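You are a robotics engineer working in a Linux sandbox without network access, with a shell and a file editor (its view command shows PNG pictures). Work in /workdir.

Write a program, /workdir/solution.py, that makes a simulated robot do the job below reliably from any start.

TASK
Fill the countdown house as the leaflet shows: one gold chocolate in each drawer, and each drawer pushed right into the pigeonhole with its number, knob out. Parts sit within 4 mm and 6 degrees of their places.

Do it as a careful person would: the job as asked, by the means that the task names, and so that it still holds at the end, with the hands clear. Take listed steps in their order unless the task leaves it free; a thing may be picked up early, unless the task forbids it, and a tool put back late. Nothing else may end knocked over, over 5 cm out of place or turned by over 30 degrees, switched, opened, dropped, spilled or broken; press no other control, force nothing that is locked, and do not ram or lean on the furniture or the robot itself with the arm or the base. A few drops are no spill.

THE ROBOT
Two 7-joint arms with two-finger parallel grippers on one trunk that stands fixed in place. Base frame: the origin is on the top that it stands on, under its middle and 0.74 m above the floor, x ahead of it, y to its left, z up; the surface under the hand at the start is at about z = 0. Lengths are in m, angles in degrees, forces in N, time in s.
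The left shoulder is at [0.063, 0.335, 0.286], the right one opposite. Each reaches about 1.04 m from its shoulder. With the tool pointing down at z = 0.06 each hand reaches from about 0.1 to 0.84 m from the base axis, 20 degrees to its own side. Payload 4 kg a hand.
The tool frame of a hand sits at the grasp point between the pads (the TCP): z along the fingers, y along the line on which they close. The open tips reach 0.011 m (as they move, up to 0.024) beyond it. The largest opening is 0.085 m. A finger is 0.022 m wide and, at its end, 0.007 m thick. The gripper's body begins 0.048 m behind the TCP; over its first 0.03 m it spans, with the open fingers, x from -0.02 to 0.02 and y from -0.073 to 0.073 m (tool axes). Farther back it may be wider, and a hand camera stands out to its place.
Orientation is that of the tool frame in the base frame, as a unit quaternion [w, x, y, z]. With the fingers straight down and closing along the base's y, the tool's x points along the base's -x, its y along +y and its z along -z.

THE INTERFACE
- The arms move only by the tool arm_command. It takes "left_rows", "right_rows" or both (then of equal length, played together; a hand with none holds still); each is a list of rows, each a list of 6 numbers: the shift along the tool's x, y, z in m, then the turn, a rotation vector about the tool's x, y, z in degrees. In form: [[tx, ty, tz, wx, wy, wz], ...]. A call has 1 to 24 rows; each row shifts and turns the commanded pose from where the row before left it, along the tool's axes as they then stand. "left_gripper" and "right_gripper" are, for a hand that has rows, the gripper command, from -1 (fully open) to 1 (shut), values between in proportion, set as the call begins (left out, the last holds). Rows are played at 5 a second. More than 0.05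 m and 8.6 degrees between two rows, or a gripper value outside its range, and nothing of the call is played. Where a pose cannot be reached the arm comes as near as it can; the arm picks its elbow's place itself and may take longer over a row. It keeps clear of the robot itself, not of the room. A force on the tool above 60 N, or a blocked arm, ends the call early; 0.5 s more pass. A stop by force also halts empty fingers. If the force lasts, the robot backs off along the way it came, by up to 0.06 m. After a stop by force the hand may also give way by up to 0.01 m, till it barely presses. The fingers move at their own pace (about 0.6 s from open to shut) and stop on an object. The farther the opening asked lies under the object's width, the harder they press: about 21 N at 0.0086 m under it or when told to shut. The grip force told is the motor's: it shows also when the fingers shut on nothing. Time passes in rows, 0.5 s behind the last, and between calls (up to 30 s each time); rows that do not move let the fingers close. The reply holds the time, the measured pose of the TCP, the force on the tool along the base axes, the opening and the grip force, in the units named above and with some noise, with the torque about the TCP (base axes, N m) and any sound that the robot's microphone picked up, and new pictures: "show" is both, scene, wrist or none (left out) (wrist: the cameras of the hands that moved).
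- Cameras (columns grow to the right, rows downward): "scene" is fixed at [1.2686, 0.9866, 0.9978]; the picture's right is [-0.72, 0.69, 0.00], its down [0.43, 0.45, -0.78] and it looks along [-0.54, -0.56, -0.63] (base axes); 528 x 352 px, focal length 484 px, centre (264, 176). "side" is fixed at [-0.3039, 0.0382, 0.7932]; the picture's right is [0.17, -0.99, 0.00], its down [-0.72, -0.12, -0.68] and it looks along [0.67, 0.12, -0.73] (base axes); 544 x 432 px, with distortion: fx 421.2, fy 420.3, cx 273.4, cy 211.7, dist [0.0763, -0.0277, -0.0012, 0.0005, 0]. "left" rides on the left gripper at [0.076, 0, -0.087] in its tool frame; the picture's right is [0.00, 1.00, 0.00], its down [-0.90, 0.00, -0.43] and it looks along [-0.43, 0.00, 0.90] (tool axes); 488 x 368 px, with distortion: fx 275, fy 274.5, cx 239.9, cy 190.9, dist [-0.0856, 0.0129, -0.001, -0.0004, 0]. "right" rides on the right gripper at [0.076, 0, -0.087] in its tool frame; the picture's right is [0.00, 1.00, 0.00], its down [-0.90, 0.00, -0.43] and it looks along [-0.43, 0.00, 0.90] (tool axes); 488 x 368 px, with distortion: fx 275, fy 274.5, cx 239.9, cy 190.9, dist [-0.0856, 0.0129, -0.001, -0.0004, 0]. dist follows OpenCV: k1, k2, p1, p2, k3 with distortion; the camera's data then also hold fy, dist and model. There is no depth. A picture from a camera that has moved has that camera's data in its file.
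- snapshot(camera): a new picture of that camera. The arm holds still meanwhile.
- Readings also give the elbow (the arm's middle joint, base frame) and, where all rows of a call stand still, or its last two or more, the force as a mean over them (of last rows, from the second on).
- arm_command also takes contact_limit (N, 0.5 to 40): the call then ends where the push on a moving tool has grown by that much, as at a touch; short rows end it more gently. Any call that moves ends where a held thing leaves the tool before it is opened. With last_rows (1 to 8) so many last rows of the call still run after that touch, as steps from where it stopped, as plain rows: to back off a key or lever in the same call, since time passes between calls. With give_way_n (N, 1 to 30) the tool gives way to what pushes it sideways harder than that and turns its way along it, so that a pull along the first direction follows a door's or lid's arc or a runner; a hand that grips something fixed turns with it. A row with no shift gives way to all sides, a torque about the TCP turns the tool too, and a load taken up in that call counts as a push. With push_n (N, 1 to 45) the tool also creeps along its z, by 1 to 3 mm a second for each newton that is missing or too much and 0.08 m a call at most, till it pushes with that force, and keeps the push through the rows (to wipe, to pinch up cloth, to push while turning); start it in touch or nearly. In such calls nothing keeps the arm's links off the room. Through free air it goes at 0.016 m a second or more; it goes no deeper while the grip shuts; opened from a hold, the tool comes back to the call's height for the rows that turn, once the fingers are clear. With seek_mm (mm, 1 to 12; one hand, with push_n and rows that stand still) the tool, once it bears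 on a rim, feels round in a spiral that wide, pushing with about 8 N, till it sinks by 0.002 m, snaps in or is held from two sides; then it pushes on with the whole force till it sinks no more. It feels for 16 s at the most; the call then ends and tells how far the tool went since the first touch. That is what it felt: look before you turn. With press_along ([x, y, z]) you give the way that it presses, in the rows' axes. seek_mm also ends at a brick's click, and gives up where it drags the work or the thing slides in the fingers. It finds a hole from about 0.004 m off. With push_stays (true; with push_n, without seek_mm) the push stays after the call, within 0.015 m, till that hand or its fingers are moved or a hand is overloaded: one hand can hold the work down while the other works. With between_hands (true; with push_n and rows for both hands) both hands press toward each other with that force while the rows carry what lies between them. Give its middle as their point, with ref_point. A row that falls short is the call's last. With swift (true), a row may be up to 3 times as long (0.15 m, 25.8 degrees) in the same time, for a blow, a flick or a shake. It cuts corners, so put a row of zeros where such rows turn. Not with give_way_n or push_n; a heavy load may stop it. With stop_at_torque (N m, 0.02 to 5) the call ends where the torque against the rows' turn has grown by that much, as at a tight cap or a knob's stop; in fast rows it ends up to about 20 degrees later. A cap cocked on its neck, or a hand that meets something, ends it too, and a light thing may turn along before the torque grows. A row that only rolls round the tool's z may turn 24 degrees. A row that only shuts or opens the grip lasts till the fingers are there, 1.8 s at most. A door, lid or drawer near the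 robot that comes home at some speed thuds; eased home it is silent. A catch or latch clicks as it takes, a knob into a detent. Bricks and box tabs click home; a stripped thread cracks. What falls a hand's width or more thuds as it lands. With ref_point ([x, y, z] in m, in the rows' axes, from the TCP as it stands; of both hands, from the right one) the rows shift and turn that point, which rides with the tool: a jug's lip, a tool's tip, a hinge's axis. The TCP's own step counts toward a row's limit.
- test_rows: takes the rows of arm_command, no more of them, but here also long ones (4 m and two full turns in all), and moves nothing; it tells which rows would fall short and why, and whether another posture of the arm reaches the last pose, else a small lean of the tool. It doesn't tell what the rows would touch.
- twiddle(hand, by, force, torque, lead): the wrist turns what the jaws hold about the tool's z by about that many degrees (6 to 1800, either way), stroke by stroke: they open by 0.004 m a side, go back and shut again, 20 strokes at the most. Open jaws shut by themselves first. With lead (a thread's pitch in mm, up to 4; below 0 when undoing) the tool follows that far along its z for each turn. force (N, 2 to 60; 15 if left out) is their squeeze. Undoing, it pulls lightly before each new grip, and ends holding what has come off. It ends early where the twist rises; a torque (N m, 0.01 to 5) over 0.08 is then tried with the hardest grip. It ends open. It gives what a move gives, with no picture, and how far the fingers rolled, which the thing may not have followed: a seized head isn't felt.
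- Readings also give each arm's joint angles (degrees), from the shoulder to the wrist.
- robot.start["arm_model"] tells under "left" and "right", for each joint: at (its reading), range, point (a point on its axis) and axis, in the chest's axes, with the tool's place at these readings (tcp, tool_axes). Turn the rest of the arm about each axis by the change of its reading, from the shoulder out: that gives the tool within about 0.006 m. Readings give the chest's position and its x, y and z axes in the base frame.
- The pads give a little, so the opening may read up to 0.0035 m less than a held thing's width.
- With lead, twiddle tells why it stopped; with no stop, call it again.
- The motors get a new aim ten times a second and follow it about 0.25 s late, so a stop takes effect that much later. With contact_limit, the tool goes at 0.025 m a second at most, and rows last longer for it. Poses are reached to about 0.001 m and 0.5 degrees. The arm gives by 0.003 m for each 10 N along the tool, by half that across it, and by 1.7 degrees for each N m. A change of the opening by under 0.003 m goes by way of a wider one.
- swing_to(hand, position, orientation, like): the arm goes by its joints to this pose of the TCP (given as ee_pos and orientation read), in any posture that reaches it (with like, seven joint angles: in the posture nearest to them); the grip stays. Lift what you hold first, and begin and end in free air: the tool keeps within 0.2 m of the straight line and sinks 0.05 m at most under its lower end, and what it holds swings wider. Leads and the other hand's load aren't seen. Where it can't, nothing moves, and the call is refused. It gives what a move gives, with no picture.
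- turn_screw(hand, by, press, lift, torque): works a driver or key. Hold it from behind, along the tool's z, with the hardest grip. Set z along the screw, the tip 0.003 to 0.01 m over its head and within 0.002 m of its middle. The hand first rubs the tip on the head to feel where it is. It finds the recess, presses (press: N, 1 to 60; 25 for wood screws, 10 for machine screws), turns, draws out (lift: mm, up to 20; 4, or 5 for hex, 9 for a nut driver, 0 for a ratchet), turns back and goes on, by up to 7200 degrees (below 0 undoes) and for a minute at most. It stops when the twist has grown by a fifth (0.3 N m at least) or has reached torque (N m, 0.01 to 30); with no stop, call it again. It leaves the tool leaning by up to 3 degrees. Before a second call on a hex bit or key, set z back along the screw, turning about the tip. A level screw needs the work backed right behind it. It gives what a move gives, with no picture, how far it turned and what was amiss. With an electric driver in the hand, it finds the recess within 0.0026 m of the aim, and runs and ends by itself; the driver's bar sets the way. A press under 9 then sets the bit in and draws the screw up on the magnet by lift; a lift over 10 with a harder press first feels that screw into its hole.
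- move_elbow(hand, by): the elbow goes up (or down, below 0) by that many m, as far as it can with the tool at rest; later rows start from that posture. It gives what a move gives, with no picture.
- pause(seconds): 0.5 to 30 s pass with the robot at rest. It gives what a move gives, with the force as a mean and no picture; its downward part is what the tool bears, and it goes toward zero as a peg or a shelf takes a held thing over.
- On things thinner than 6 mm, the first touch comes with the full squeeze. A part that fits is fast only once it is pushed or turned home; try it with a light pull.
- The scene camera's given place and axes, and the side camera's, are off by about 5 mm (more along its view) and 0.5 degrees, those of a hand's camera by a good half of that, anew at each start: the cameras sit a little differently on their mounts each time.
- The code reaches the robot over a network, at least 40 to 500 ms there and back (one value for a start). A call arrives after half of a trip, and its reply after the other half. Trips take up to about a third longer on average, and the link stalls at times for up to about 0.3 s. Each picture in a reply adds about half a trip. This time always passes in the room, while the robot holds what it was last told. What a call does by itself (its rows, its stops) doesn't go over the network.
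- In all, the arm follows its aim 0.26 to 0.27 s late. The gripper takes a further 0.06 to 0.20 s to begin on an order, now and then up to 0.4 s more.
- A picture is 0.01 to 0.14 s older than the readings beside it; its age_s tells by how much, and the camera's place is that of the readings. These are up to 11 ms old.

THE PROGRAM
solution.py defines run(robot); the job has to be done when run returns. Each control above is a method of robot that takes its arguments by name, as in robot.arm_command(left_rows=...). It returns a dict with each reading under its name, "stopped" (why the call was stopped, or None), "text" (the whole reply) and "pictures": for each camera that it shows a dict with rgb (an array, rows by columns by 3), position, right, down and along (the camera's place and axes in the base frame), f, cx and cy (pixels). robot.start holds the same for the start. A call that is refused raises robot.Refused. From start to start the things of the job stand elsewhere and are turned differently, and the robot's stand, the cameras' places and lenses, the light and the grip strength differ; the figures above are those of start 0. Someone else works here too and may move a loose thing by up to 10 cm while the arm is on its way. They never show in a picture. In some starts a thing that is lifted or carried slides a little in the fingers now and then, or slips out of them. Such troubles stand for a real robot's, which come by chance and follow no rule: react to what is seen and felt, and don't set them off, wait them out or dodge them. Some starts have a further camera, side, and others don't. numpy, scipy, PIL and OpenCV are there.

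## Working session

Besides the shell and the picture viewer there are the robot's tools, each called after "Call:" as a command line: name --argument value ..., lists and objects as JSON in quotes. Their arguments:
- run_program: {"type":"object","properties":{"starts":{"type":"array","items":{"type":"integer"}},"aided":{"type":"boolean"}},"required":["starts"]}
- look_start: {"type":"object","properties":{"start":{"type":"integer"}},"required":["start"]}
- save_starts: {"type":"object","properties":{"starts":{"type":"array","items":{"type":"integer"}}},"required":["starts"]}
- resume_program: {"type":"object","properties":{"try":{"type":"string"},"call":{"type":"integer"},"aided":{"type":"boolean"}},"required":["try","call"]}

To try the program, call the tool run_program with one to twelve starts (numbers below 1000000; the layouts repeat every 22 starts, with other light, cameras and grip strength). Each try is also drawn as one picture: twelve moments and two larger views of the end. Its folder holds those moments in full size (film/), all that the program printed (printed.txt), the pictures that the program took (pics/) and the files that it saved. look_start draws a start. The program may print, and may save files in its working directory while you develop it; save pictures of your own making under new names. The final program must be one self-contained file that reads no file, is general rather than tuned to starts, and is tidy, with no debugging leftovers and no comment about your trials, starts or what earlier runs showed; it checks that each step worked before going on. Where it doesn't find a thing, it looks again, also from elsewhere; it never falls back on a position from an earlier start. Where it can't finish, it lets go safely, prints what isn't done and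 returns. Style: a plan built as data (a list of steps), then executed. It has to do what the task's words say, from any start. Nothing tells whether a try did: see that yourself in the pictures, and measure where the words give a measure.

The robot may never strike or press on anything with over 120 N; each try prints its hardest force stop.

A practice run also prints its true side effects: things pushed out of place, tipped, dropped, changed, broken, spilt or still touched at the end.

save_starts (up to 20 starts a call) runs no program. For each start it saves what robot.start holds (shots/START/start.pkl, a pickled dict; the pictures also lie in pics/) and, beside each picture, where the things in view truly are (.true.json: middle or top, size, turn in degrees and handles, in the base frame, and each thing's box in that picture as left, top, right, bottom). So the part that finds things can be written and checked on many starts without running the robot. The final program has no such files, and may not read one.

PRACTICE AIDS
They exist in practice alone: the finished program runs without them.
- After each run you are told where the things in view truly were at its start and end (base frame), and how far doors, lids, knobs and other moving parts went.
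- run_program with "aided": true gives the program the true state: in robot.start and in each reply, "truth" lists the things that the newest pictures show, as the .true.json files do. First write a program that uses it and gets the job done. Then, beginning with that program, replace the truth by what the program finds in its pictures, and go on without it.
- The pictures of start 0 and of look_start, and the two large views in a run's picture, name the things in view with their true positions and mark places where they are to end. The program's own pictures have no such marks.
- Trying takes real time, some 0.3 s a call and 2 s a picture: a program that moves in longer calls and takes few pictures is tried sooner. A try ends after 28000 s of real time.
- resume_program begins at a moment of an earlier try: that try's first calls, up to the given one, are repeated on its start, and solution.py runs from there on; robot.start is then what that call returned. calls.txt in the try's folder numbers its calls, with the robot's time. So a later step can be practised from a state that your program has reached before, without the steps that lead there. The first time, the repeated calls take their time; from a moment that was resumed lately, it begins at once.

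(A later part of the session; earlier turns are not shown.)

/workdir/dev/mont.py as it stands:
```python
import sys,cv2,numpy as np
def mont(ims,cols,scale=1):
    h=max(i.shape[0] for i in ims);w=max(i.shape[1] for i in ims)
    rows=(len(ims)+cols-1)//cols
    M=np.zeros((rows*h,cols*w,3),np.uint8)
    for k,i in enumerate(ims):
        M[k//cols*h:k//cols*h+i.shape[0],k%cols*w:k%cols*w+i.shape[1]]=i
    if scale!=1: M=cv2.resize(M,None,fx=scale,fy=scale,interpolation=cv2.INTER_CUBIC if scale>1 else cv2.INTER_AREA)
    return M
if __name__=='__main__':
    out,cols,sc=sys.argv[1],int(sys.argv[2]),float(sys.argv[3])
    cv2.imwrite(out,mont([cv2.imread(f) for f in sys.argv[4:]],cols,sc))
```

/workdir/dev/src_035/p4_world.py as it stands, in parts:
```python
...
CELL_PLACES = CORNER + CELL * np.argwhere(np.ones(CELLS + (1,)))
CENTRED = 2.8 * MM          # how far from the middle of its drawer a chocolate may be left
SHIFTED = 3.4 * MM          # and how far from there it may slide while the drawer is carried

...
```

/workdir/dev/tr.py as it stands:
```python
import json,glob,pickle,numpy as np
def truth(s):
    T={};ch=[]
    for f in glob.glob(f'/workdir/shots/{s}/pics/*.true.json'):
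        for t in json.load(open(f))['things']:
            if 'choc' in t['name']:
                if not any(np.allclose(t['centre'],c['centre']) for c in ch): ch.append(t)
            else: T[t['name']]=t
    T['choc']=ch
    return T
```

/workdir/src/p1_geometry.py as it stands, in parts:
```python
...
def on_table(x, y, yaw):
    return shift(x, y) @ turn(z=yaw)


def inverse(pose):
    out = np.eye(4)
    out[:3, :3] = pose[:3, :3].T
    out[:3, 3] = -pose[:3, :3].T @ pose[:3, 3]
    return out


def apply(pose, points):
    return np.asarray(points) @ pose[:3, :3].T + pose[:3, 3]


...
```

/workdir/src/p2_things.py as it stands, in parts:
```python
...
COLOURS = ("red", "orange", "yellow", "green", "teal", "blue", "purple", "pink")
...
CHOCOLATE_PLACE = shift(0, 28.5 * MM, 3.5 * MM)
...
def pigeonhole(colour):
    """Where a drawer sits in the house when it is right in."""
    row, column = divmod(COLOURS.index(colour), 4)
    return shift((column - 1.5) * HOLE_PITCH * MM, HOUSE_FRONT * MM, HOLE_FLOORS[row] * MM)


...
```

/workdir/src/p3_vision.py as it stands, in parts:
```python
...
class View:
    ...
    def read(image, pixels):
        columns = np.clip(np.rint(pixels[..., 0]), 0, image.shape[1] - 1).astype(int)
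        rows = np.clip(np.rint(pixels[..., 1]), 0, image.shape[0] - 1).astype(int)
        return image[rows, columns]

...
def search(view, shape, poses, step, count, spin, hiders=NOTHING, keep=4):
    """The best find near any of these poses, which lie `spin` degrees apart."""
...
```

View /workdir/dev/ends_035.png

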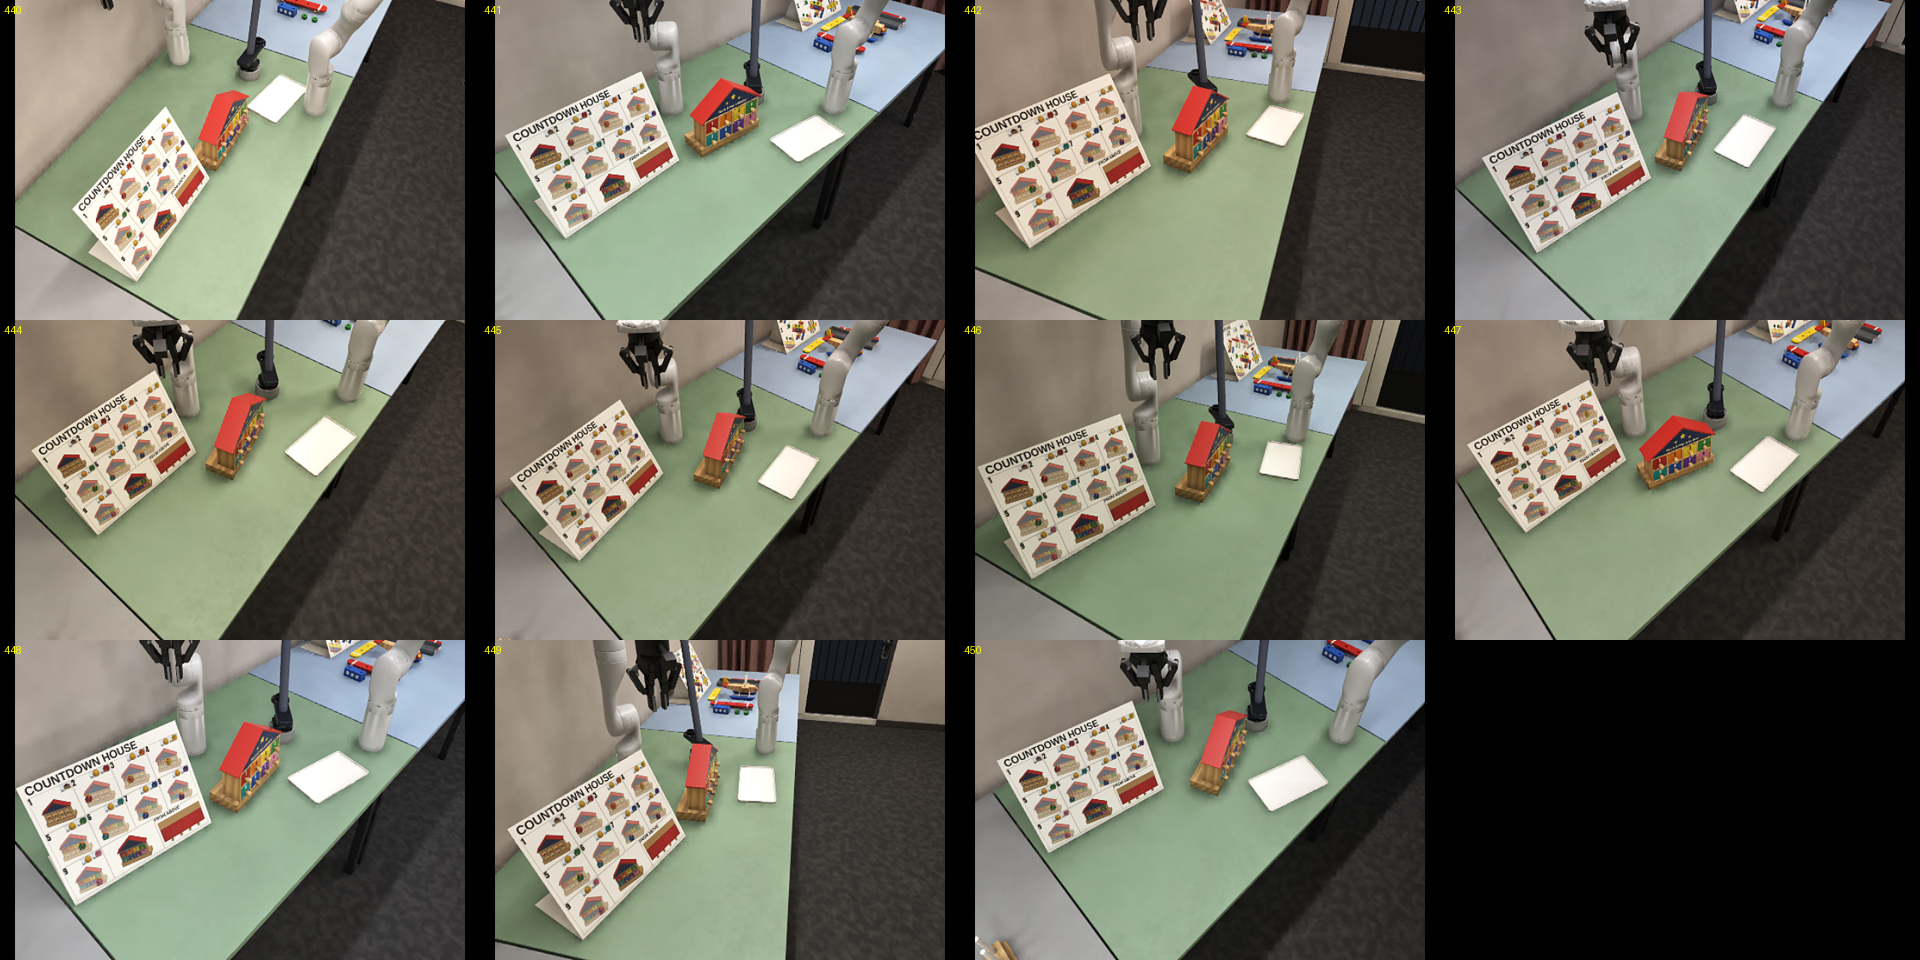

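View /workdir/dev/fronts_035.png

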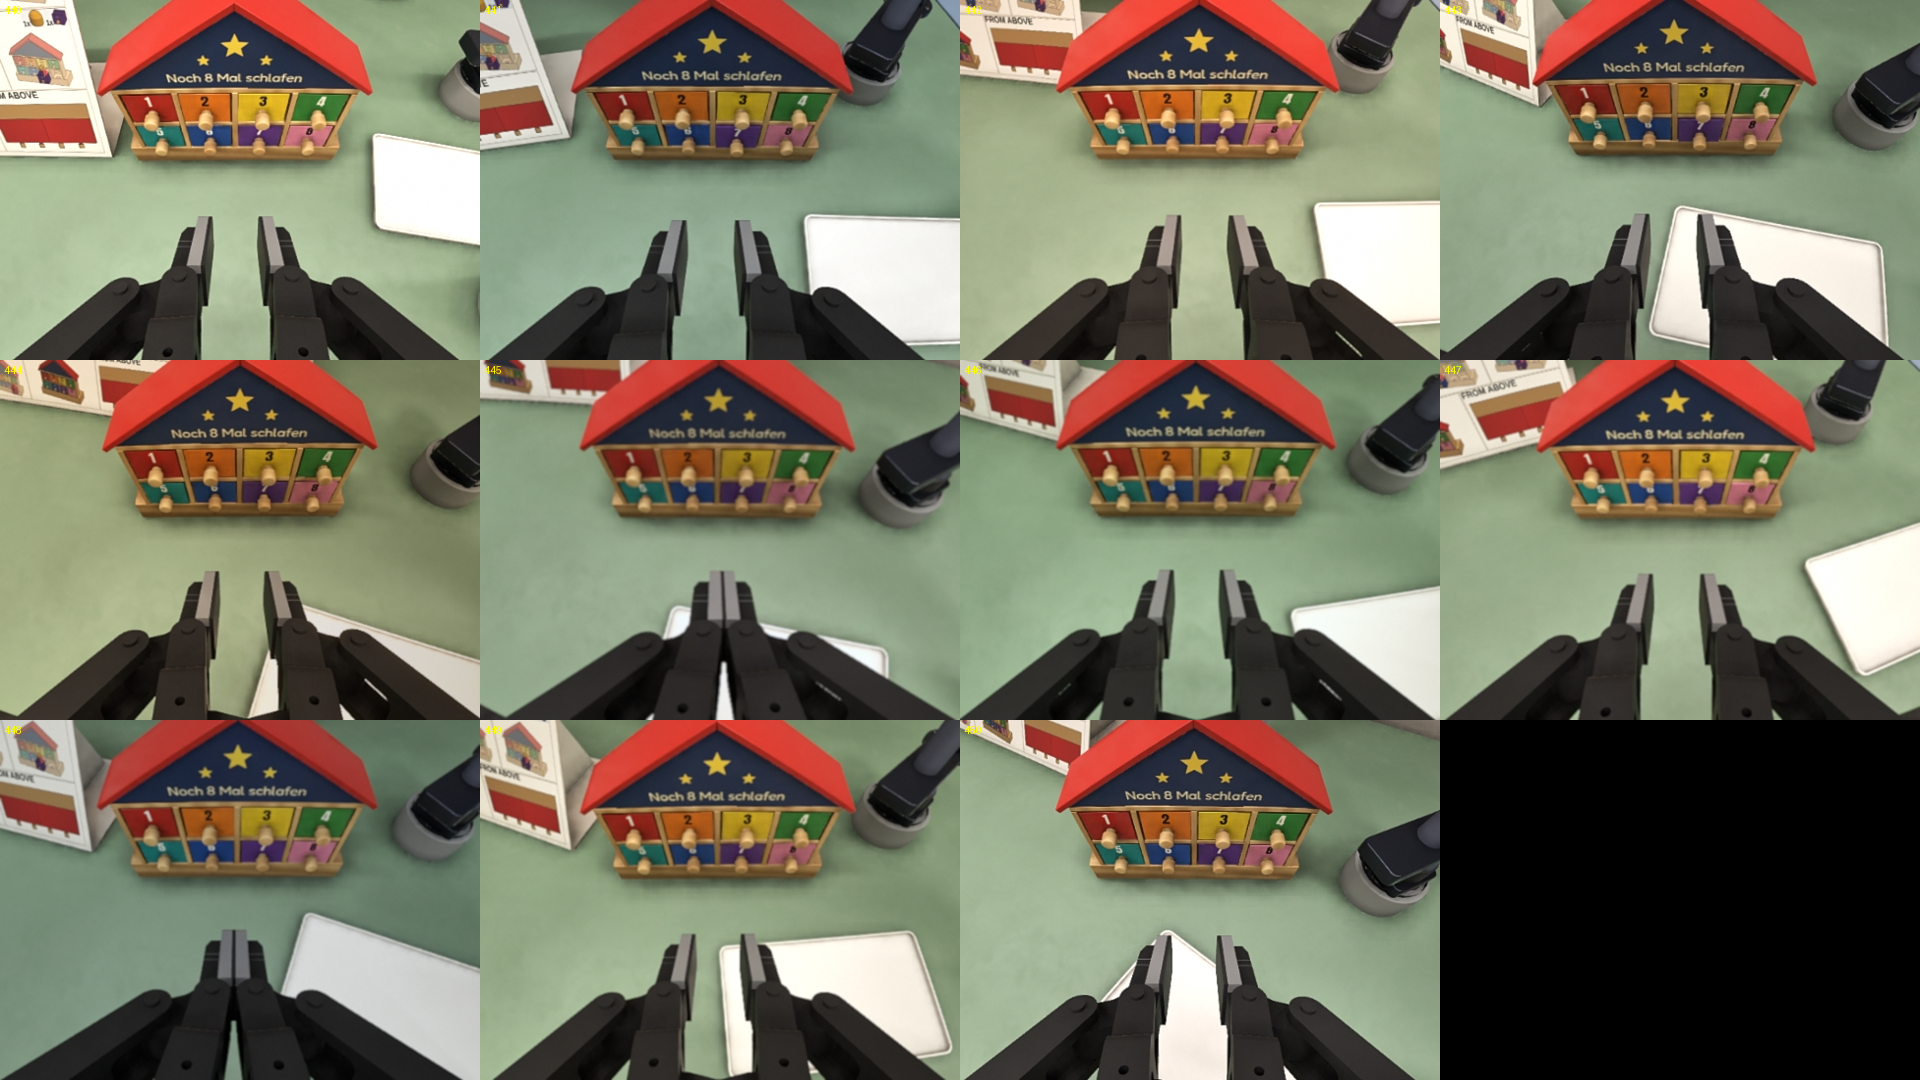

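```bash
cd /workdir && export OMP_NUM_THREADS=1 && cat > dev/t60.py <<'EOF'
exec(open('/workdir/dev/core.py').read())
import re,glob
np.set_printoptions(precision=1,suppress=True)
rows=[]
for d in sorted(sum((glob.glob(f'/workdir/runs/{a}*') for a in sys.argv[1:]),[])):
    ls=open(d+'/log.txt').read().split('\n')
    T=pickle.load(open(sorted(glob.glob(d+'/p[0-9]*.pkl'))[-1],'rb'))['truth']
    h=[t for t in T if 'house' in t['name']][0];H=on_table(*h['centre'][:2],h['yaw'])
    est={};con={};col=None
    for l in ls:
        if l.startswith('STEP'):
            c=[c for c in COLOURS if ' '+c+' ' in l];col=c[0] if c else None
        m=re.search(r'\[([^\]]*)\]',l)
        if l.startswith(('filled','centred')) and m: est[col]=np.array(m.group(1).split(),float)[:2]
        if l.startswith('contents') and m: con[col]=(l.split()[1]=='True',np.array(m.group(1).split(),float))
    for c in COLOURS:
        hole=H@pigeonhole(c);dr=[t for t in T if t['name'].startswith(c)]
        if not dr: continue
        o=(apply(inverse(hole),dr[0]['centre'])*1000-(0,19.5,21.5))[:2]
        for t in T:
            if 'choc' in t['name']:
                q=apply(inverse(hole@CHOCOLATE_PLACE),t['centre'])*1000
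                if np.abs(q[:2]).max()<25 and 0<q[2]<30: rows.append((d[14:],c,est.get(c,np.zeros(2)*np.nan),con[c][0],con[c][1],o,q[:2]))
E=np.array([r[2] for r in rows]);F=np.array([r[3] for r in rows]);C=np.array([r[4] for r in rows]);D=np.array([r[5] for r in rows]);Q=np.array([r[6] for r in rows])
R=Q-D;n=lambda a:np.linalg.norm(a,axis=1)
print(len(rows),'full at line-up',F.mean())
for name,a in (('est',E),('lineup',C[F]),('drawer',D),('choc-house',Q),('choc-drawer',R),('R-est',R-E),('R-lineup',(R-C)[F])):
    a=a[~np.isnan(a[:,0])];print(name,'mean',a.mean(0).round(2).tolist(),'sd',a.std(0).round(2).tolist(),'pct',np.percentile(n(a),(50,90,97,100)))
for r in sorted(rows,key=lambda r:-max(np.linalg.norm(r[6]),np.linalg.norm(r[6]-r[5])))[:22]: print(r[0],r[1],'est',r[2],'line',r[3],r[4],'d',r[5],'c',r[6],'rel',r[6]-r[5])
for th in (1.8,2.0,2.3,2.5): print(th,'est above',(n(E)>th).mean().round(3),'lineup above th+.6',(F&(n(C)>th+.6)).mean().round(3))
EOF
python dev/t60.py 030 031 034
```

```text
210 full at line-up 0.9857142857142858
est mean [0.37, -0.01] sd [1.07, 0.74] pct [1.  2.1 2.5 3. ]
lineup mean [0.43, 0.03] sd [1.07, 0.77] pct [1.1 2.1 2.5 3. ]
drawer mean [-0.03, -0.22] sd [0.65, 0.61] pct [0.7 1.3 1.7 2.6]
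choc-house mean [0.35, -0.13] sd [1.26, 1.0] pct [1.4 2.5 3.  3.8]
choc-drawer mean [0.38, 0.09] sd [1.14, 0.86] pct [1.2 2.3 2.8 3.3]
R-est mean [0.01, 0.1] sd [0.61, 0.53] pct [0.6 1.3 1.5 3.2]
R-lineup mean [-0.04, 0.04] sd [0.43, 0.51] pct [0.5 1.  1.2 1.6]
030_start317 orange est [ 2.5 -1. ] line True [ 2.5 -1. ] d [ 0.5 -0.1] c [ 3.7 -0.8] rel [ 3.3 -0.7]
034_start323 teal est [2. 0.] line True [ 3. -0.] d [ 0.5 -0.2] c [3.4 0.2] rel [2.9 0.5]
034_start316 teal est [ 1. -1.] line True [ 1.  -0.5] d [ 0.9 -1.9] c [ 1.4 -3.1] rel [ 0.5 -1.2]
034_start324 pink est [-2.5  1. ] line False [0.1 8.7] d [-1.1  0.3] c [-2.9  1.6] rel [-1.8  1.3]
030_start312 yellow est [ 2. -1.] line True [ 2. -1.] d [0.6 0.1] c [ 2.9 -1.4] rel [ 2.3 -1.5]
030_start308 teal est [-3.   0.5] line True [-2.5  0.5] d [ 0. -1.] c [-3.  0.] rel [-3.  1.]
034_start311 red est [ 2. -0.] line True [2.5 0. ] d [0.6 0.1] c [3.  0.7] rel [2.4 0.6]
034_start321 yellow est [-1. -1.] line True [-2.  -1.5] d [ 0.3 -0.6] c [-1.3 -2.7] rel [-1.6 -2.1]
034_start314 red est [ 0. -2.] line True [ 1. -2.] d [-0.1  1. ] c [ 1.2 -1.7] rel [ 1.3 -2.7]
031_start322 purple est [-0.5  0. ] line True [-0.5  0. ] d [-0.9 -2.4] c [-2.  -2.3] rel [-1.1  0.2]
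034_start314 teal est [ 2.5 -0. ] line True [ 2.7 -0.3] d [-0.9  0.4] c [2.1 0.3] rel [ 2.9 -0. ]
030_start320 teal est [0. 2.] line True [1.  2.5] d [ 1.1 -0.8] c [2.5 1.5] rel [1.4 2.3]
034_start328 teal est [ 1. -1.] line True [ 1.  -0.5] d [-0.6 -2.5] c [-0.  -2.9] rel [ 0.5 -0.4]
030_start310 yellow est [2. 0.] line True [ 3. -0.] d [-0.5  0.4] c [2.3 0.5] rel [2.9 0. ]
034_start324 blue est [ 0.5 -1. ] line True [ 1.  -1.5] d [-0.2 -1.7] c [ 0.8 -2.7] rel [ 1.  -1.1]
034_start328 yellow est [-2.   1.5] line True [-1.  2.] d [-1.3 -0.1] c [-2.7  0.7] rel [-1.4  0.8]
030_start320 purple est [ 2. -0.] line True [ 2. -0.] d [1.2 0.1] c [2.7 0.2] rel [1.5 0.1]
030_start310 teal est [0.5 0. ] line True [-2.   0.5] d [ 1.1 -0.5] c [-1.3  0.9] rel [-2.4  1.4]
031_start316 red est [ 2. -0.] line True [2.  0.5] d [ 0.3 -1.1] c [ 2.4 -1.1] rel [ 2.1 -0. ]
034_start314 green est [1. 0.] line True [1. 0.] d [ 1.1 -0.8] c [ 2.6 -0.7] rel [1.5 0.1]
030_start321 red est [ 2. -1.] line True [ 2.  -0.5] d [ 0.4 -0.1] c [ 2.6 -0.8] rel [ 2.2 -0.7]
030_start310 orange est [ 2.5 -1. ] line True [ 2.  -0.5] d [ 1.1 -0.6] c [ 2.5 -0.8] rel [ 1.5 -0.2]
1.8 est above 0.252 lineup above th+.6 0.043
2.0 est above 0.129 lineup above th+.6 0.024
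2.3 est above 0.057 lineup above th+.6 0.01
2.5 est above 0.024 lineup above th+.6 0.0
```

```bash
cd /workdir && sed -i 's/^CENTRED = 2.8 \* MM/CENTRED = 2.4 * MM/; s/^SHIFTED = 3.4 \* MM/SHIFTED = 2.9 * MM/' src/p4_world.py && dev/clean.sh && diff solution.py dev/clean_035.py; cp -r src dev/src_036; cp solution.py dev/clean_036.py
```

```text
2530 solution.py
960,961c960,961
< CENTRED = 2.4 * MM          # how far from the middle of its drawer a chocolate may be left
< SHIFTED = 2.9 * MM          # and how far from there it may slide while the drawer is carried
---
> CENTRED = 2.8 * MM          # how far from the middle of its drawer a chocolate may be left
> SHIFTED = 3.4 * MM          # and how far from there it may slide while the drawer is carried
```

Call:
run_program --starts '[451,452,453,454,455,456,457,458,459,460,461]'

```text
start 451: the program ran to its end; ended at 1694 s after 714 calls; force stops 0; side effects: none; picture: runs/036_start451/film.png
truly, at the start (base frame, m): countdown house middle [0.235, -0.214, 0.109], turned 109.0 degrees; red little drawer middle [0.369, -0.525, 0.021], turned 90.0 degrees; gold chocolate middle [0.458, -0.1, 0.015], turned 94.0 degrees; orange little drawer middle [0.549, -0.442, 0.021], turned 95.0 degrees; gold chocolate middle [0.454, -0.046, 0.015], turned 134.0 degrees; yellow little drawer middle [0.423, -0.333, 0.021], turned 108.0 degrees; gold chocolate middle [0.451, 0.008, 0.015], turned 174.0 degrees; green little drawer middle [0.53, -0.625, 0.021], turned 107.0 degrees; gold chocolate middle [0.447, 0.062, 0.015], turned -146.0 degrees; teal little drawer middle [0.533, -0.338, 0.021], turned 74.0 degrees; gold chocolate middle [0.402, -0.104, 0.015], turned -106.0 degrees;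 blue little drawer middle [0.373, -0.42, 0.021], turned 99.0 degrees; gold chocolate middle [0.398, -0.05, 0.015], turned -66.0 degrees; purple little drawer middle [0.512, -0.542, 0.021], turned 80.0 degrees; gold chocolate middle [0.395, 0.004, 0.015], turned -26.0 degrees; pink little drawer middle [0.375, -0.61, 0.021], turned 125.0 degrees
truly, at the end (base frame, m): countdown house middle [0.235, -0.214, 0.109], turned 109.0 degrees; red little drawer middle [0.292, -0.286, 0.107], turned 109.0 degrees; gold chocolate middle [0.283, -0.29, 0.101], turned 97.0 degrees; orange little drawer middle [0.274, -0.232, 0.107], turned 109.0 degrees; gold chocolate middle [0.247, -0.178, 0.101], turned 99.0 degrees; yellow little drawer middle [0.256, -0.177, 0.107], turned 109.0 degrees; gold chocolate middle [0.264, -0.234, 0.051], turned 138.0 degrees; green little drawer middle [0.236, -0.122, 0.107], turned 109.0 degrees; gold chocolate middle [0.226, -0.124, 0.051], turned -147.0 degrees; teal little drawer middle [0.292, -0.287, 0.057], turned 109.0 degrees; gold chocolate middle [0.265, -0.234, 0.101], turned -105.0 degrees; blue little drawer middle [0.274, -0.232, 0.057], turned 109.0 degrees; gold chocolate middle [0.227, -0.125, 0.101], turned -64.0 degrees; purple little drawer middle [0.255, -0.177, 0.057], turned 109.0 degrees; gold chocolate middle [0.271, -0.296, 0.051], turned -26.0 degrees; pink little drawer middle [0.236, -0.122, 0.057], turned 109.0 degrees
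Setback in the step to have the green drawer at hand: the grip on green failed
Setback in the step to slide the teal drawer into its pigeonhole: stopped in row 10 (right hand): the held thing left the tool
Not done: have no tipped chocolate in the teal drawer
Not done: have the chocolate upright in the middle of the teal drawer

start 452: the program ran to its end; ended at 1764 s after 699 calls; force stops 0; side effects: none; picture: runs/036_start452/film.png
truly, at the start (base frame, m): countdown house middle [0.228, -0.125, 0.109], turned 149.0 degrees; red little drawer middle [0.599, -0.309, 0.021], turned 140.0 degrees; gold chocolate middle [0.343, 0.104, 0.015], turned 126.0 degrees; orange little drawer middle [0.605, -0.154, 0.021], turned 107.0 degrees; gold chocolate middle [0.311, 0.148, 0.015], turned 166.0 degrees; yellow little drawer middle [0.49, -0.181, 0.021], turned 135.0 degrees; gold chocolate middle [0.279, 0.191, 0.015], turned -154.0 degrees; green little drawer middle [0.751, -0.278, 0.021], turned 140.0 degrees; gold chocolate middle [0.247, 0.235, 0.015], turned -114.0 degrees; teal little drawer middle [0.443, -0.028, 0.021], turned 132.0 degrees; gold chocolate middle [0.298, 0.071, 0.015], turned -74.0 degrees; blue little drawer middle [0.548, -0.253, 0.021], turned 131.0 degrees; gold chocolate middle [0.266, 0.114, 0.015], turned -34.0 degrees; purple little drawer middle [0.69, -0.223, 0.021], turned 150.0 degrees; gold chocolate middle [0.234, 0.158, 0.015], turned 6.0 degrees; pink little drawer middle [0.677, -0.364, 0.021], turned 140.0 degrees
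truly, at the end (base frame, m): countdown house middle [0.228, -0.126, 0.109], turned 149.0 degrees; red little drawer middle [0.318, -0.143, 0.107], turned 149.0 degrees; gold chocolate middle [0.162, -0.07, 0.051], turned 124.0 degrees; orange little drawer middle [0.269, -0.114, 0.107], turned 149.0 degrees; gold chocolate middle [0.263, -0.12, 0.101], turned -170.0 degrees; yellow little drawer middle [0.219, -0.084, 0.107], turned 149.0 degrees; gold chocolate middle [0.263, -0.121, 0.051], turned -150.0 degrees; green little drawer middle [0.17, -0.055, 0.107], turned 149.0 degrees; gold chocolate middle [0.216, -0.092, 0.051], turned -112.0 degrees; teal little drawer middle [0.319, -0.144, 0.057], turned 149.0 degrees; gold chocolate middle [0.314, -0.151, 0.101], turned -76.0 degrees; blue little drawer middle [0.269, -0.114, 0.057], turned 149.0 degrees; gold chocolate middle [0.312, -0.15, 0.051], turned -18.0 degrees; purple little drawer middle [0.219, -0.084, 0.057], turned 149.0 degrees; gold chocolate middle [0.166, -0.062, 0.101], turned 8.0 degrees; pink little drawer middle [0.17, -0.054, 0.057], turned 149.0 degrees
Setback in the step to put a chocolate into the red drawer: the red drawer isn't as it was
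Setback in the step to slide the red drawer into its pigeonhole: the chocolate has slid in the red drawer
Setback in the step to slide the red drawer into its pigeonhole: the chocolate has slid in the red drawer
Setback in the step to slide the pink drawer into its pigeonhole: stopped in row 9 (right hand): the held thing left the tool
Not done: have the chocolate upright in the middle of the pink drawer

start 453: the program ran to its end; ended at 1437 s after 525 calls; force stops 0; side effects: none; picture: runs/036_start453/film.png
truly, at the start (base frame, m): countdown house middle [0.244, 0.042, 0.109], turned 69.0 degrees; red little drawer middle [0.414, -0.332, 0.021], turned 88.0 degrees; gold chocolate middle [0.391, 0.278, 0.015], turned 95.0 degrees; orange little drawer middle [0.545, -0.241, 0.021], turned 95.0 degrees; gold chocolate middle [0.386, 0.332, 0.015], turned 135.0 degrees; yellow little drawer middle [0.424, -0.12, 0.021], turned 70.0 degrees; gold chocolate middle [0.381, 0.386, 0.015], turned 175.0 degrees; green little drawer middle [0.545, -0.412, 0.021], turned 75.0 degrees; gold chocolate middle [0.376, 0.439, 0.015], turned -145.0 degrees; teal little drawer middle [0.539, -0.022, 0.021], turned 67.0 degrees; gold chocolate middle [0.335, 0.273, 0.015], turned -105.0 degrees; blue little drawer middle [0.431, -0.244, 0.021], turned 63.0 degrees; gold chocolate middle [0.33, 0.327, 0.015], turned -65.0 degrees; purple little drawer middle [0.529, -0.321, 0.021], turned 92.0 degrees; gold chocolate middle [0.325, 0.38, 0.015], turned -25.0 degrees; pink little drawer middle [0.435, -0.436, 0.021], turned 96.0 degrees
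truly, at the end (base frame, m): countdown house middle [0.244, 0.042, 0.109], turned 69.0 degrees; red little drawer middle [0.242, -0.05, 0.107], turned 69.0 degrees; gold chocolate middle [0.234, -0.046, 0.101], turned 96.0 degrees; orange little drawer middle [0.263, 0.004, 0.107], turned 69.0 degrees; gold chocolate middle [0.256, 0.008, 0.101], turned 133.0 degrees; yellow little drawer middle [0.284, 0.058, 0.107], turned 69.0 degrees; gold chocolate middle [0.297, 0.116, 0.101], turned 174.0 degrees; green little drawer middle [0.305, 0.112, 0.107], turned 69.0 degrees; gold chocolate middle [0.234, -0.046, 0.051], turned -145.0 degrees; teal little drawer middle [0.242, -0.05, 0.057], turned 69.0 degrees; gold chocolate middle [0.274, 0.061, 0.101], turned -68.0 degrees; blue little drawer middle [0.263, 0.004, 0.057], turned 69.0 degrees; gold chocolate middle [0.254, 0.008, 0.051], turned -69.0 degrees; purple little drawer middle [0.284, 0.057, 0.057], turned 69.0 degrees; gold chocolate middle [0.275, 0.061, 0.051], turned -25.0 degrees; pink little drawer middle [0.305, 0.112, 0.057], turned 69.0 degrees
Setback in the step to have the red drawer at hand: red is no longer where it was
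Setback in the step to slide the pink drawer into its pigeonhole: pink has been lost from sight

start 454: the program ran to its end; ended at 1477 s after 493 calls; force stops 0; side effects: none; picture: runs/036_start454/film.png
truly, at the start (base frame, m): countdown house middle [0.251, -0.123, 0.109], turned 124.0 degrees; red little drawer middle [0.599, -0.31, 0.021], turned 138.0 degrees; gold chocolate middle [0.284, 0.137, 0.015], turned 138.0 degrees; orange little drawer middle [0.614, -0.159, 0.021], turned 148.0 degrees; gold chocolate middle [0.244, 0.174, 0.015], turned 178.0 degrees; yellow little drawer middle [0.469, -0.042, 0.021], turned 165.0 degrees; gold chocolate middle [0.204, 0.21, 0.015], turned -142.0 degrees; green little drawer middle [0.742, -0.261, 0.021], turned 140.0 degrees; gold chocolate middle [0.164, 0.246, 0.015], turned -102.0 degrees; teal little drawer middle [0.585, -0.077, 0.021], turned 134.0 degrees; gold chocolate middle [0.247, 0.096, 0.015], turned -62.0 degrees; blue little drawer middle [0.475, -0.283, 0.021], turned 154.0 degrees; gold chocolate middle [0.207, 0.132, 0.015], turned -22.0 degrees; purple little drawer middle [0.664, -0.232, 0.021], turned 133.0 degrees; gold chocolate middle [0.167, 0.168, 0.015], turned 18.0 degrees; pink little drawer middle [0.688, -0.37, 0.021], turned 169.0 degrees
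truly, at the end (base frame, m): countdown house middle [0.251, -0.123, 0.109], turned 124.0 degrees; red little drawer middle [0.324, -0.178, 0.107], turned 124.0 degrees; gold chocolate middle [0.284, -0.133, 0.101], turned 136.0 degrees; orange little drawer middle [0.293, -0.13, 0.107], turned 124.0 degrees; gold chocolate middle [0.22, -0.038, 0.101], turned 178.0 degrees; yellow little drawer middle [0.26, -0.082, 0.107], turned 124.0 degrees; gold chocolate middle [0.318, -0.183, 0.051], turned -139.0 degrees; green little drawer middle [0.228, -0.034, 0.107], turned 124.0 degrees; gold chocolate middle [0.253, -0.088, 0.051], turned -139.0 degrees; teal little drawer middle [0.325, -0.178, 0.057], turned 124.0 degrees; gold chocolate middle [0.317, -0.183, 0.101], turned -63.0 degrees; blue little drawer middle [0.293, -0.131, 0.057], turned 124.0 degrees; gold chocolate middle [0.253, -0.087, 0.101], turned 10.0 degrees; purple little drawer middle [0.26, -0.081, 0.057], turned 124.0 degrees; gold chocolate middle [0.221, -0.038, 0.051], turned 19.0 degrees; pink little drawer middle [0.228, -0.034, 0.057], turned 123.0 degrees

start 455: the program ran to its end; ended at 1631 s after 659 calls; force stops 0; side effects: none; picture: runs/036_start455/film.png
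truly, at the start (base frame, m): countdown house middle [0.212, -0.129, 0.109], turned 152.0 degrees; red little drawer middle [0.591, -0.312, 0.021], turned 127.0 degrees; gold chocolate middle [0.321, 0.062, 0.015], turned 127.0 degrees; orange little drawer middle [0.63, -0.142, 0.021], turned 123.0 degrees; gold chocolate middle [0.289, 0.105, 0.015], turned 167.0 degrees; yellow little drawer middle [0.459, -0.164, 0.021], turned 111.0 degrees; gold chocolate middle [0.257, 0.148, 0.015], turned -153.0 degrees; green little drawer middle [0.717, -0.409, 0.021], turned 123.0 degrees; gold chocolate middle [0.224, 0.192, 0.015], turned -113.0 degrees; teal little drawer middle [0.489, -0.005, 0.021], turned 109.0 degrees; gold chocolate middle [0.276, 0.028, 0.015], turned -73.0 degrees; blue little drawer middle [0.496, -0.262, 0.021], turned 111.0 degrees; gold chocolate middle [0.244, 0.072, 0.015], turned -33.0 degrees; purple little drawer middle [0.679, -0.232, 0.021], turned 150.0 degrees; gold chocolate middle [0.212, 0.115, 0.015], turned 7.0 degrees; pink little drawer middle [0.65, -0.361, 0.021], turned 139.0 degrees
truly, at the end (base frame, m): countdown house middle [0.212, -0.129, 0.109], turned 152.0 degrees; red little drawer middle [0.304, -0.142, 0.107], turned 152.0 degrees; gold chocolate middle [0.3, -0.151, 0.101], turned 125.0 degrees; orange little drawer middle [0.252, -0.115, 0.107], turned 153.0 degrees; gold chocolate middle [0.196, -0.095, 0.101], turned 162.0 degrees; yellow little drawer middle [0.202, -0.088, 0.107], turned 152.0 degrees; gold chocolate middle [0.248, -0.123, 0.051], turned -153.0 degrees; green little drawer middle [0.15, -0.061, 0.107], turned 152.0 degrees; teal little drawer middle [0.304, -0.143, 0.057],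 turned 152.0 degrees; gold chocolate middle [0.249, -0.124, 0.101], turned -72.0 degrees; blue little drawer middle [0.253, -0.115, 0.057], turned 152.0 degrees; gold chocolate middle [0.301, -0.151, 0.051], turned -107.0 degrees; purple little drawer middle [0.202, -0.088, 0.057], turned 152.0 degrees; gold chocolate middle [0.198, -0.096, 0.051], turned 6.0 degrees; pink little drawer middle [0.149, -0.061, 0.057], turned 152.0 degrees; gold chocolate middle [0.144, -0.068, 0.051], turned 48.0 degrees
Setback in the step to slide the orange drawer into its pigeonhole: the chocolate has slid in the orange drawer
Setback in the step to slide the orange drawer into its pigeonhole: the chocolate has slid in the orange drawer
Setback in the step to slide the green drawer into its pigeonhole: the green drawer catches in its pigeonhole
Not done: have the chocolate upright in the middle of the green drawer

start 456: the program ran to its end; ended at 1487 s after 519 calls; force stops 0; side effects: none; picture: runs/036_start456/film.png
truly, at the start (base frame, m): countdown house middle [0.363, 0.083, 0.109], turned -173.0 degrees; red little drawer middle [0.731, 0.127, 0.021], turned 164.0 degrees; gold chocolate middle [0.132, 0.195, 0.015], turned 176.0 degrees; orange little drawer middle [0.624, 0.322, 0.021], turned 179.0 degrees; gold chocolate middle [0.078, 0.199, 0.015], turned -144.0 degrees; yellow little drawer middle [0.446, 0.306, 0.021], turned -156.0 degrees; gold chocolate middle [0.024, 0.204, 0.015], turned -104.0 degrees; green little drawer middle [0.825, 0.354, 0.021], turned 161.0 degrees; gold chocolate middle [-0.029, 0.208, 0.015], turned -64.0 degrees; teal little drawer middle [0.549, 0.238, 0.021], turned 170.0 degrees; gold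 chocolate middle [0.128, 0.14, 0.015], turned -24.0 degrees; blue little drawer middle [0.639, 0.15, 0.021], turned -170.0 degrees; gold chocolate middle [0.074, 0.144, 0.015], turned 16.0 degrees; purple little drawer middle [0.753, 0.237, 0.021], turned -179.0 degrees; gold chocolate middle [0.02, 0.148, 0.015], turned 56.0 degrees; pink little drawer middle [0.848, 0.199, 0.021], turned -155.0 degrees
truly, at the end (base frame, m): countdown house middle [0.363, 0.083, 0.109], turned -173.0 degrees; red little drawer middle [0.447, 0.124, 0.107], turned -173.0 degrees; gold chocolate middle [0.446, 0.114, 0.101], turned 177.0 degrees; orange little drawer middle [0.389, 0.117, 0.107], turned -173.0 degrees; gold chocolate middle [0.392, 0.108, 0.101], turned -144.0 degrees; yellow little drawer middle [0.332, 0.11, 0.107], turned -173.0 degrees; gold chocolate middle [0.274, 0.096, 0.051], turned -62.0 degrees; green little drawer middle [0.274, 0.104, 0.107], turned -173.0 degrees; gold chocolate middle [0.333, 0.101, 0.051], turned -64.0 degrees; teal little drawer middle [0.447, 0.124, 0.057], turned -173.0 degrees; gold chocolate middle [0.334, 0.101, 0.101], turned -3.0 degrees; blue little drawer middle [0.389, 0.117, 0.057], turned -173.0 degrees; gold chocolate middle [0.277, 0.096, 0.101], turned 55.0 degrees; purple little drawer middle [0.33, 0.11, 0.057], turned -173.0 degrees; gold chocolate middle [0.391, 0.108, 0.051], turned 53.0 degrees; pink little drawer middle [0.273, 0.103, 0.057], turned -173.0 degrees

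start 457: the program ran to its end; ended at 1256 s after 511 calls; force stops 0; side effects: none; picture: runs/036_start457/film.png
truly, at the start (base frame, m): countdown house middle [0.265, -0.183, 0.109], turned 139.0 degrees; red little drawer middle [0.596, -0.303, 0.021], turned 147.0 degrees; gold chocolate middle [0.289, 0.103, 0.015], turned 126.0 degrees; orange little drawer middle [0.632, -0.137, 0.021], turned 140.0 degrees; gold chocolate middle [0.257, 0.146, 0.015], turned 166.0 degrees; yellow little drawer middle [0.4, -0.124, 0.021], turned 142.0 degrees; gold chocolate middle [0.225, 0.19, 0.015], turned -154.0 degrees; green little drawer middle [0.736, -0.27, 0.021], turned 157.0 degrees; gold chocolate middle [0.193, 0.234, 0.015], turned -114.0 degrees; teal little drawer middle [0.483, -0.006, 0.021], turned 115.0 degrees; gold chocolate middle [0.244, 0.07, 0.015], turned -74.0 degrees; blue little drawer middle [0.533, -0.23, 0.021], turned 103.0 degrees; gold chocolate middle [0.212, 0.113, 0.015], turned -34.0 degrees; purple little drawer middle [0.679, -0.201, 0.021], turned 125.0 degrees; gold chocolate middle [0.18, 0.157, 0.015], turned 6.0 degrees; pink little drawer middle [0.651, -0.447, 0.021], turned 156.0 degrees
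truly, at the end (base frame, m): countdown house middle [0.265, -0.183, 0.109], turned 139.0 degrees; red little drawer middle [0.35, -0.217, 0.107], turned 139.0 degrees; gold chocolate middle [0.344, -0.224, 0.101], turned 164.0 degrees; orange little drawer middle [0.308, -0.18, 0.107], turned 139.0 degrees; gold chocolate middle [0.302, -0.186, 0.101], turned -123.0 degrees; yellow little drawer middle [0.264, -0.141, 0.107], turned 139.0 degrees; gold chocolate middle [0.214, -0.11, 0.101], turned -157.0 degrees; green little drawer middle [0.22, -0.103, 0.107], turned 139.0 degrees; gold chocolate middle [0.303, -0.187, 0.051], turned -115.0 degrees; teal little drawer middle [0.352, -0.218, 0.057], turned 139.0 degrees; gold chocolate middle [0.257, -0.147, 0.101], turned -104.0 degrees; blue little drawer middle [0.308, -0.179, 0.057], turned 139.0 degrees; gold chocolate middle [0.213, -0.108, 0.051], turned -34.0 degrees; purple little drawer middle [0.264, -0.141, 0.057], turned 139.0 degrees; gold chocolate middle [0.344, -0.225, 0.051], turned 41.0 degrees; pink little drawer middle [0.22, -0.102, 0.057], turned 138.0 degrees

start 458: the program ran to its end; ended at 1437 s after 484 calls; force stops 0; side effects: none; picture: runs/036_start458/film.png
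truly, at the start (base frame, m): countdown house middle [0.268, -0.166, 0.109], turned 133.0 degrees; red little drawer middle [0.582, -0.303, 0.021], turned 127.0 degrees; gold chocolate middle [0.335, 0.052, 0.015], turned 141.0 degrees; orange little drawer middle [0.592, -0.15, 0.021], turned 114.0 degrees; gold chocolate middle [0.293, 0.086, 0.015], turned -179.0 degrees; yellow little drawer middle [0.423, -0.107, 0.021], turned 130.0 degrees; gold chocolate middle [0.251, 0.119, 0.015], turned -139.0 degrees; green little drawer middle [0.768, -0.285, 0.021], turned 93.0 degrees; gold chocolate middle [0.209, 0.153, 0.015], turned -99.0 degrees; teal little drawer middle [0.507, -0.043, 0.021], turned 121.0 degrees; gold chocolate middle [0.3, 0.008, 0.015], turned -59.0 degrees; blue little drawer middle [0.494, -0.248, 0.021], turned 116.0 degrees; gold chocolate middle [0.258, 0.042, 0.015], turned -19.0 degrees; purple little drawer middle [0.708, -0.207, 0.021], turned 116.0 degrees; gold chocolate middle [0.216, 0.076, 0.015], turned 21.0 degrees; pink little drawer middle [0.619, -0.385, 0.021], turned 133.0 degrees
truly, at the end (base frame, m): countdown house middle [0.268, -0.166, 0.109], turned 133.0 degrees; red little drawer middle [0.35, -0.209, 0.107], turned 132.0 degrees; gold chocolate middle [0.342, -0.214, 0.101], turned 145.0 degrees; orange little drawer middle [0.311, -0.166, 0.107], turned 133.0 degrees; gold chocolate middle [0.263, -0.127, 0.101], turned -178.0 degrees; yellow little drawer middle [0.271, -0.123, 0.107], turned 133.0 degrees; gold chocolate middle [0.225, -0.086, 0.101], turned -139.0 degrees; green little drawer middle [0.232, -0.08, 0.107], turned 133.0 degrees; gold chocolate middle [0.265, -0.128, 0.051], turned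 -95.0 degrees; teal little drawer middle [0.349, -0.208, 0.057], turned 132.0 degrees; gold chocolate middle [0.303, -0.173, 0.101], turned -58.0 degrees; blue little drawer middle [0.31, -0.165, 0.057], turned 132.0 degrees; gold chocolate middle [0.225, -0.086, 0.051], turned -56.0 degrees; purple little drawer middle [0.271, -0.123, 0.057], turned 132.0 degrees; gold chocolate middle [0.342, -0.214, 0.051], turned -49.0 degrees; pink little drawer middle [0.232, -0.08, 0.057], turned 132.0 degrees

start 459: the program ran to its end; ended at 1186 s after 410 calls; force stops 0; side effects: none; picture: runs/036_start459/film.png
truly, at the start (base frame, m): countdown house middle [0.229, -0.112, 0.109], turned 121.0 degrees; red little drawer middle [0.448, -0.302, 0.021], turned 145.0 degrees; gold chocolate middle [0.321, 0.171, 0.015], turned 147.0 degrees; orange little drawer middle [0.614, -0.126, 0.021], turned 118.0 degrees; gold chocolate middle [0.276, 0.201, 0.015], turned -173.0 degrees; yellow little drawer middle [0.406, -0.076, 0.021], turned 124.0 degrees; gold chocolate middle [0.231, 0.23, 0.015], turned -133.0 degrees; green little drawer middle [0.749, -0.289, 0.021], turned 125.0 degrees; gold chocolate middle [0.185, 0.259, 0.015], turned -93.0 degrees; teal little drawer middle [0.475, -0.118, 0.021], turned 146.0 degrees; gold chocolate middle [0.291, 0.124, 0.015], turned -53.0 degrees; blue little drawer middle [0.561, -0.305, 0.021], turned 133.0 degrees; gold chocolate middle [0.246, 0.154, 0.015], turned -13.0 degrees; purple little drawer middle [0.683, -0.221, 0.021], turned 114.0 degrees; gold chocolate middle [0.2, 0.183, 0.015], turned 27.0 degrees; pink little drawer middle [0.51, -0.396, 0.021], turned 122.0 degrees
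truly, at the end (base frame, m): countdown house middle [0.229, -0.112, 0.109], turned 121.0 degrees; red little drawer middle [0.3, -0.17, 0.107], turned 121.0 degrees; gold chocolate middle [0.263, -0.124, 0.101], turned 148.0 degrees; orange little drawer middle [0.271, -0.121, 0.107], turned 121.0 degrees; gold chocolate middle [0.203, -0.026, 0.101], turned -176.0 degrees; yellow little drawer middle [0.241, -0.071, 0.107], turned 121.0 degrees; gold chocolate middle [0.263, -0.125, 0.051], turned -135.0 degrees; green little drawer middle [0.211, -0.022, 0.107], turned 121.0 degrees; gold chocolate middle [0.203, -0.027, 0.051], turned -93.0 degrees; teal little drawer middle [0.301, -0.17, 0.057], turned 122.0 degrees; gold chocolate middle [0.292, -0.174, 0.101], turned -77.0 degrees; blue little drawer middle [0.271, -0.12, 0.057], turned 121.0 degrees; gold chocolate middle [0.233, -0.075, 0.101], turned -14.0 degrees; purple little drawer middle [0.24, -0.071, 0.057], turned 121.0 degrees; gold chocolate middle [0.293, -0.174, 0.051], turned 6.0 degrees; pink little drawer middle [0.211, -0.022, 0.057], turned 121.0 degrees

start 460: the program ran to its end; ended at 1229 s after 460 calls; force stops 0; side effects: none; picture: runs/036_start460/film.png
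truly, at the start (base frame, m): countdown house middle [0.254, -0.126, 0.109], turned 148.0 degrees; red little drawer middle [0.526, -0.374, 0.021], turned 166.0 degrees; gold chocolate middle [0.357, 0.098, 0.015], turned 140.0 degrees; orange little drawer middle [0.607, -0.127, 0.021], turned 139.0 degrees; gold chocolate middle [0.316, 0.133, 0.015], turned -180.0 degrees; yellow little drawer middle [0.436, -0.286, 0.021], turned 149.0 degrees; gold chocolate middle [0.274, 0.168, 0.015], turned -140.0 degrees; green little drawer middle [0.773, -0.284, 0.021], turned 120.0 degrees; gold chocolate middle [0.233, 0.202, 0.015], turned -100.0 degrees; teal little drawer middle [0.515, -0.054, 0.021], turned 162.0 degrees; gold chocolate middle [0.321, 0.055, 0.015], turned -60.0 degrees; blue little drawer middle [0.551, -0.205, 0.021], turned 138.0 degrees; gold chocolate middle [0.28, 0.09, 0.015], turned -20.0 degrees; purple little drawer middle [0.606, -0.284, 0.021], turned 146.0 degrees; gold chocolate middle [0.238, 0.125, 0.015], turned 20.0 degrees; pink little drawer middle [0.682, -0.379, 0.021], turned 144.0 degrees
truly, at the end (base frame, m): countdown house middle [0.253, -0.126, 0.109], turned 148.0 degrees; red little drawer middle [0.344, -0.146, 0.107], turned 148.0 degrees; gold chocolate middle [0.339, -0.153, 0.101], turned 139.0 degrees; orange little drawer middle [0.295, -0.115, 0.107], turned 148.0 degrees; yellow little drawer middle [0.246, -0.085, 0.107], turned 148.0 degrees; green little drawer middle [0.196, -0.053, 0.107], turned 148.0 degrees; gold chocolate middle [0.191, -0.061, 0.051], turned -96.0 degrees; teal little drawer middle [0.343, -0.146, 0.057], turned 148.0 degrees; gold chocolate middle [0.289, -0.122, 0.101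], turned -60.0 degrees; blue little drawer middle [0.295, -0.115, 0.057], turned 148.0 degrees; purple little drawer middle [0.245, -0.084, 0.057], turned 148.0 degrees; pink little drawer middle [0.197, -0.054, 0.057], turned 148.0 degrees
Setback in the step to slide the teal drawer into its pigeonhole: the chocolate has slid in the teal drawer

start 461: the program ran to its end; ended at 1367 s after 481 calls; force stops 0; side effects: none; picture: runs/036_start461/film.png
truly, at the start (base frame, m): countdown house middle [0.229, -0.151, 0.109], turned 142.0 degrees; red little drawer middle [0.549, -0.355, 0.021], turned 142.0 degrees; gold chocolate middle [0.334, 0.13, 0.015], turned 134.0 degrees; orange little drawer middle [0.618, -0.118, 0.021], turned 145.0 degrees; gold chocolate middle [0.297, 0.169, 0.015], turned 174.0 degrees; yellow little drawer middle [0.454, -0.13, 0.021], turned 147.0 degrees; gold chocolate middle [0.26, 0.209, 0.015], turned -146.0 degrees; green little drawer middle [0.77, -0.3, 0.021], turned 123.0 degrees; gold chocolate middle [0.223, 0.248, 0.015], turned -106.0 degrees; teal little drawer middle [0.52, -0.035, 0.021], turned 161.0 degrees; gold chocolate middle [0.293, 0.092, 0.015], turned -66.0 degrees; blue little drawer middle [0.497, -0.201, 0.021], turned 124.0 degrees; gold chocolate middle [0.256, 0.131, 0.015], turned -26.0 degrees; purple little drawer middle [0.604, -0.246, 0.021], turned 147.0 degrees; gold chocolate middle [0.219, 0.17, 0.015], turned 14.0 degrees; pink little drawer middle [0.611, -0.425, 0.021], turned 150.0 degrees
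truly, at the end (base frame, m): countdown house middle [0.228, -0.151, 0.109], turned 142.0 degrees; red little drawer middle [0.316, -0.179, 0.107], turned 142.0 degrees; gold chocolate middle [0.264, -0.152, 0.101], turned 133.0 degrees; orange little drawer middle [0.271, -0.144, 0.107], turned 142.0 degrees; gold chocolate middle [0.174, -0.081, 0.101], turned 171.0 degrees; yellow little drawer middle [0.224, -0.108, 0.107], turned 142.0 degrees; gold chocolate middle [0.266, -0.151, 0.051], turned 179.0 degrees; green little drawer middle [0.179, -0.073, 0.107], turned 142.0 degrees; gold chocolate middle [0.173, -0.079, 0.051], turned -102.0 degrees; teal little drawer middle [0.316, -0.18, 0.057], turned 142.0 degrees; gold chocolate middle [0.311, -0.185, 0.101], turned -66.0 degrees; blue little drawer middle [0.27, -0.144, 0.057], turned 142.0 degrees; gold chocolate middle [0.219, -0.117, 0.101], turned -58.0 degrees; purple little drawer middle [0.224, -0.108, 0.057], turned 142.0 degrees; gold chocolate middle [0.31, -0.186, 0.051], turned -59.0 degrees; pink little drawer middle [0.179, -0.073, 0.057], turned 142.0 degrees
Setback in the step to slide the red drawer into its pigeonhole: the chocolate has slid in the red drawer
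```

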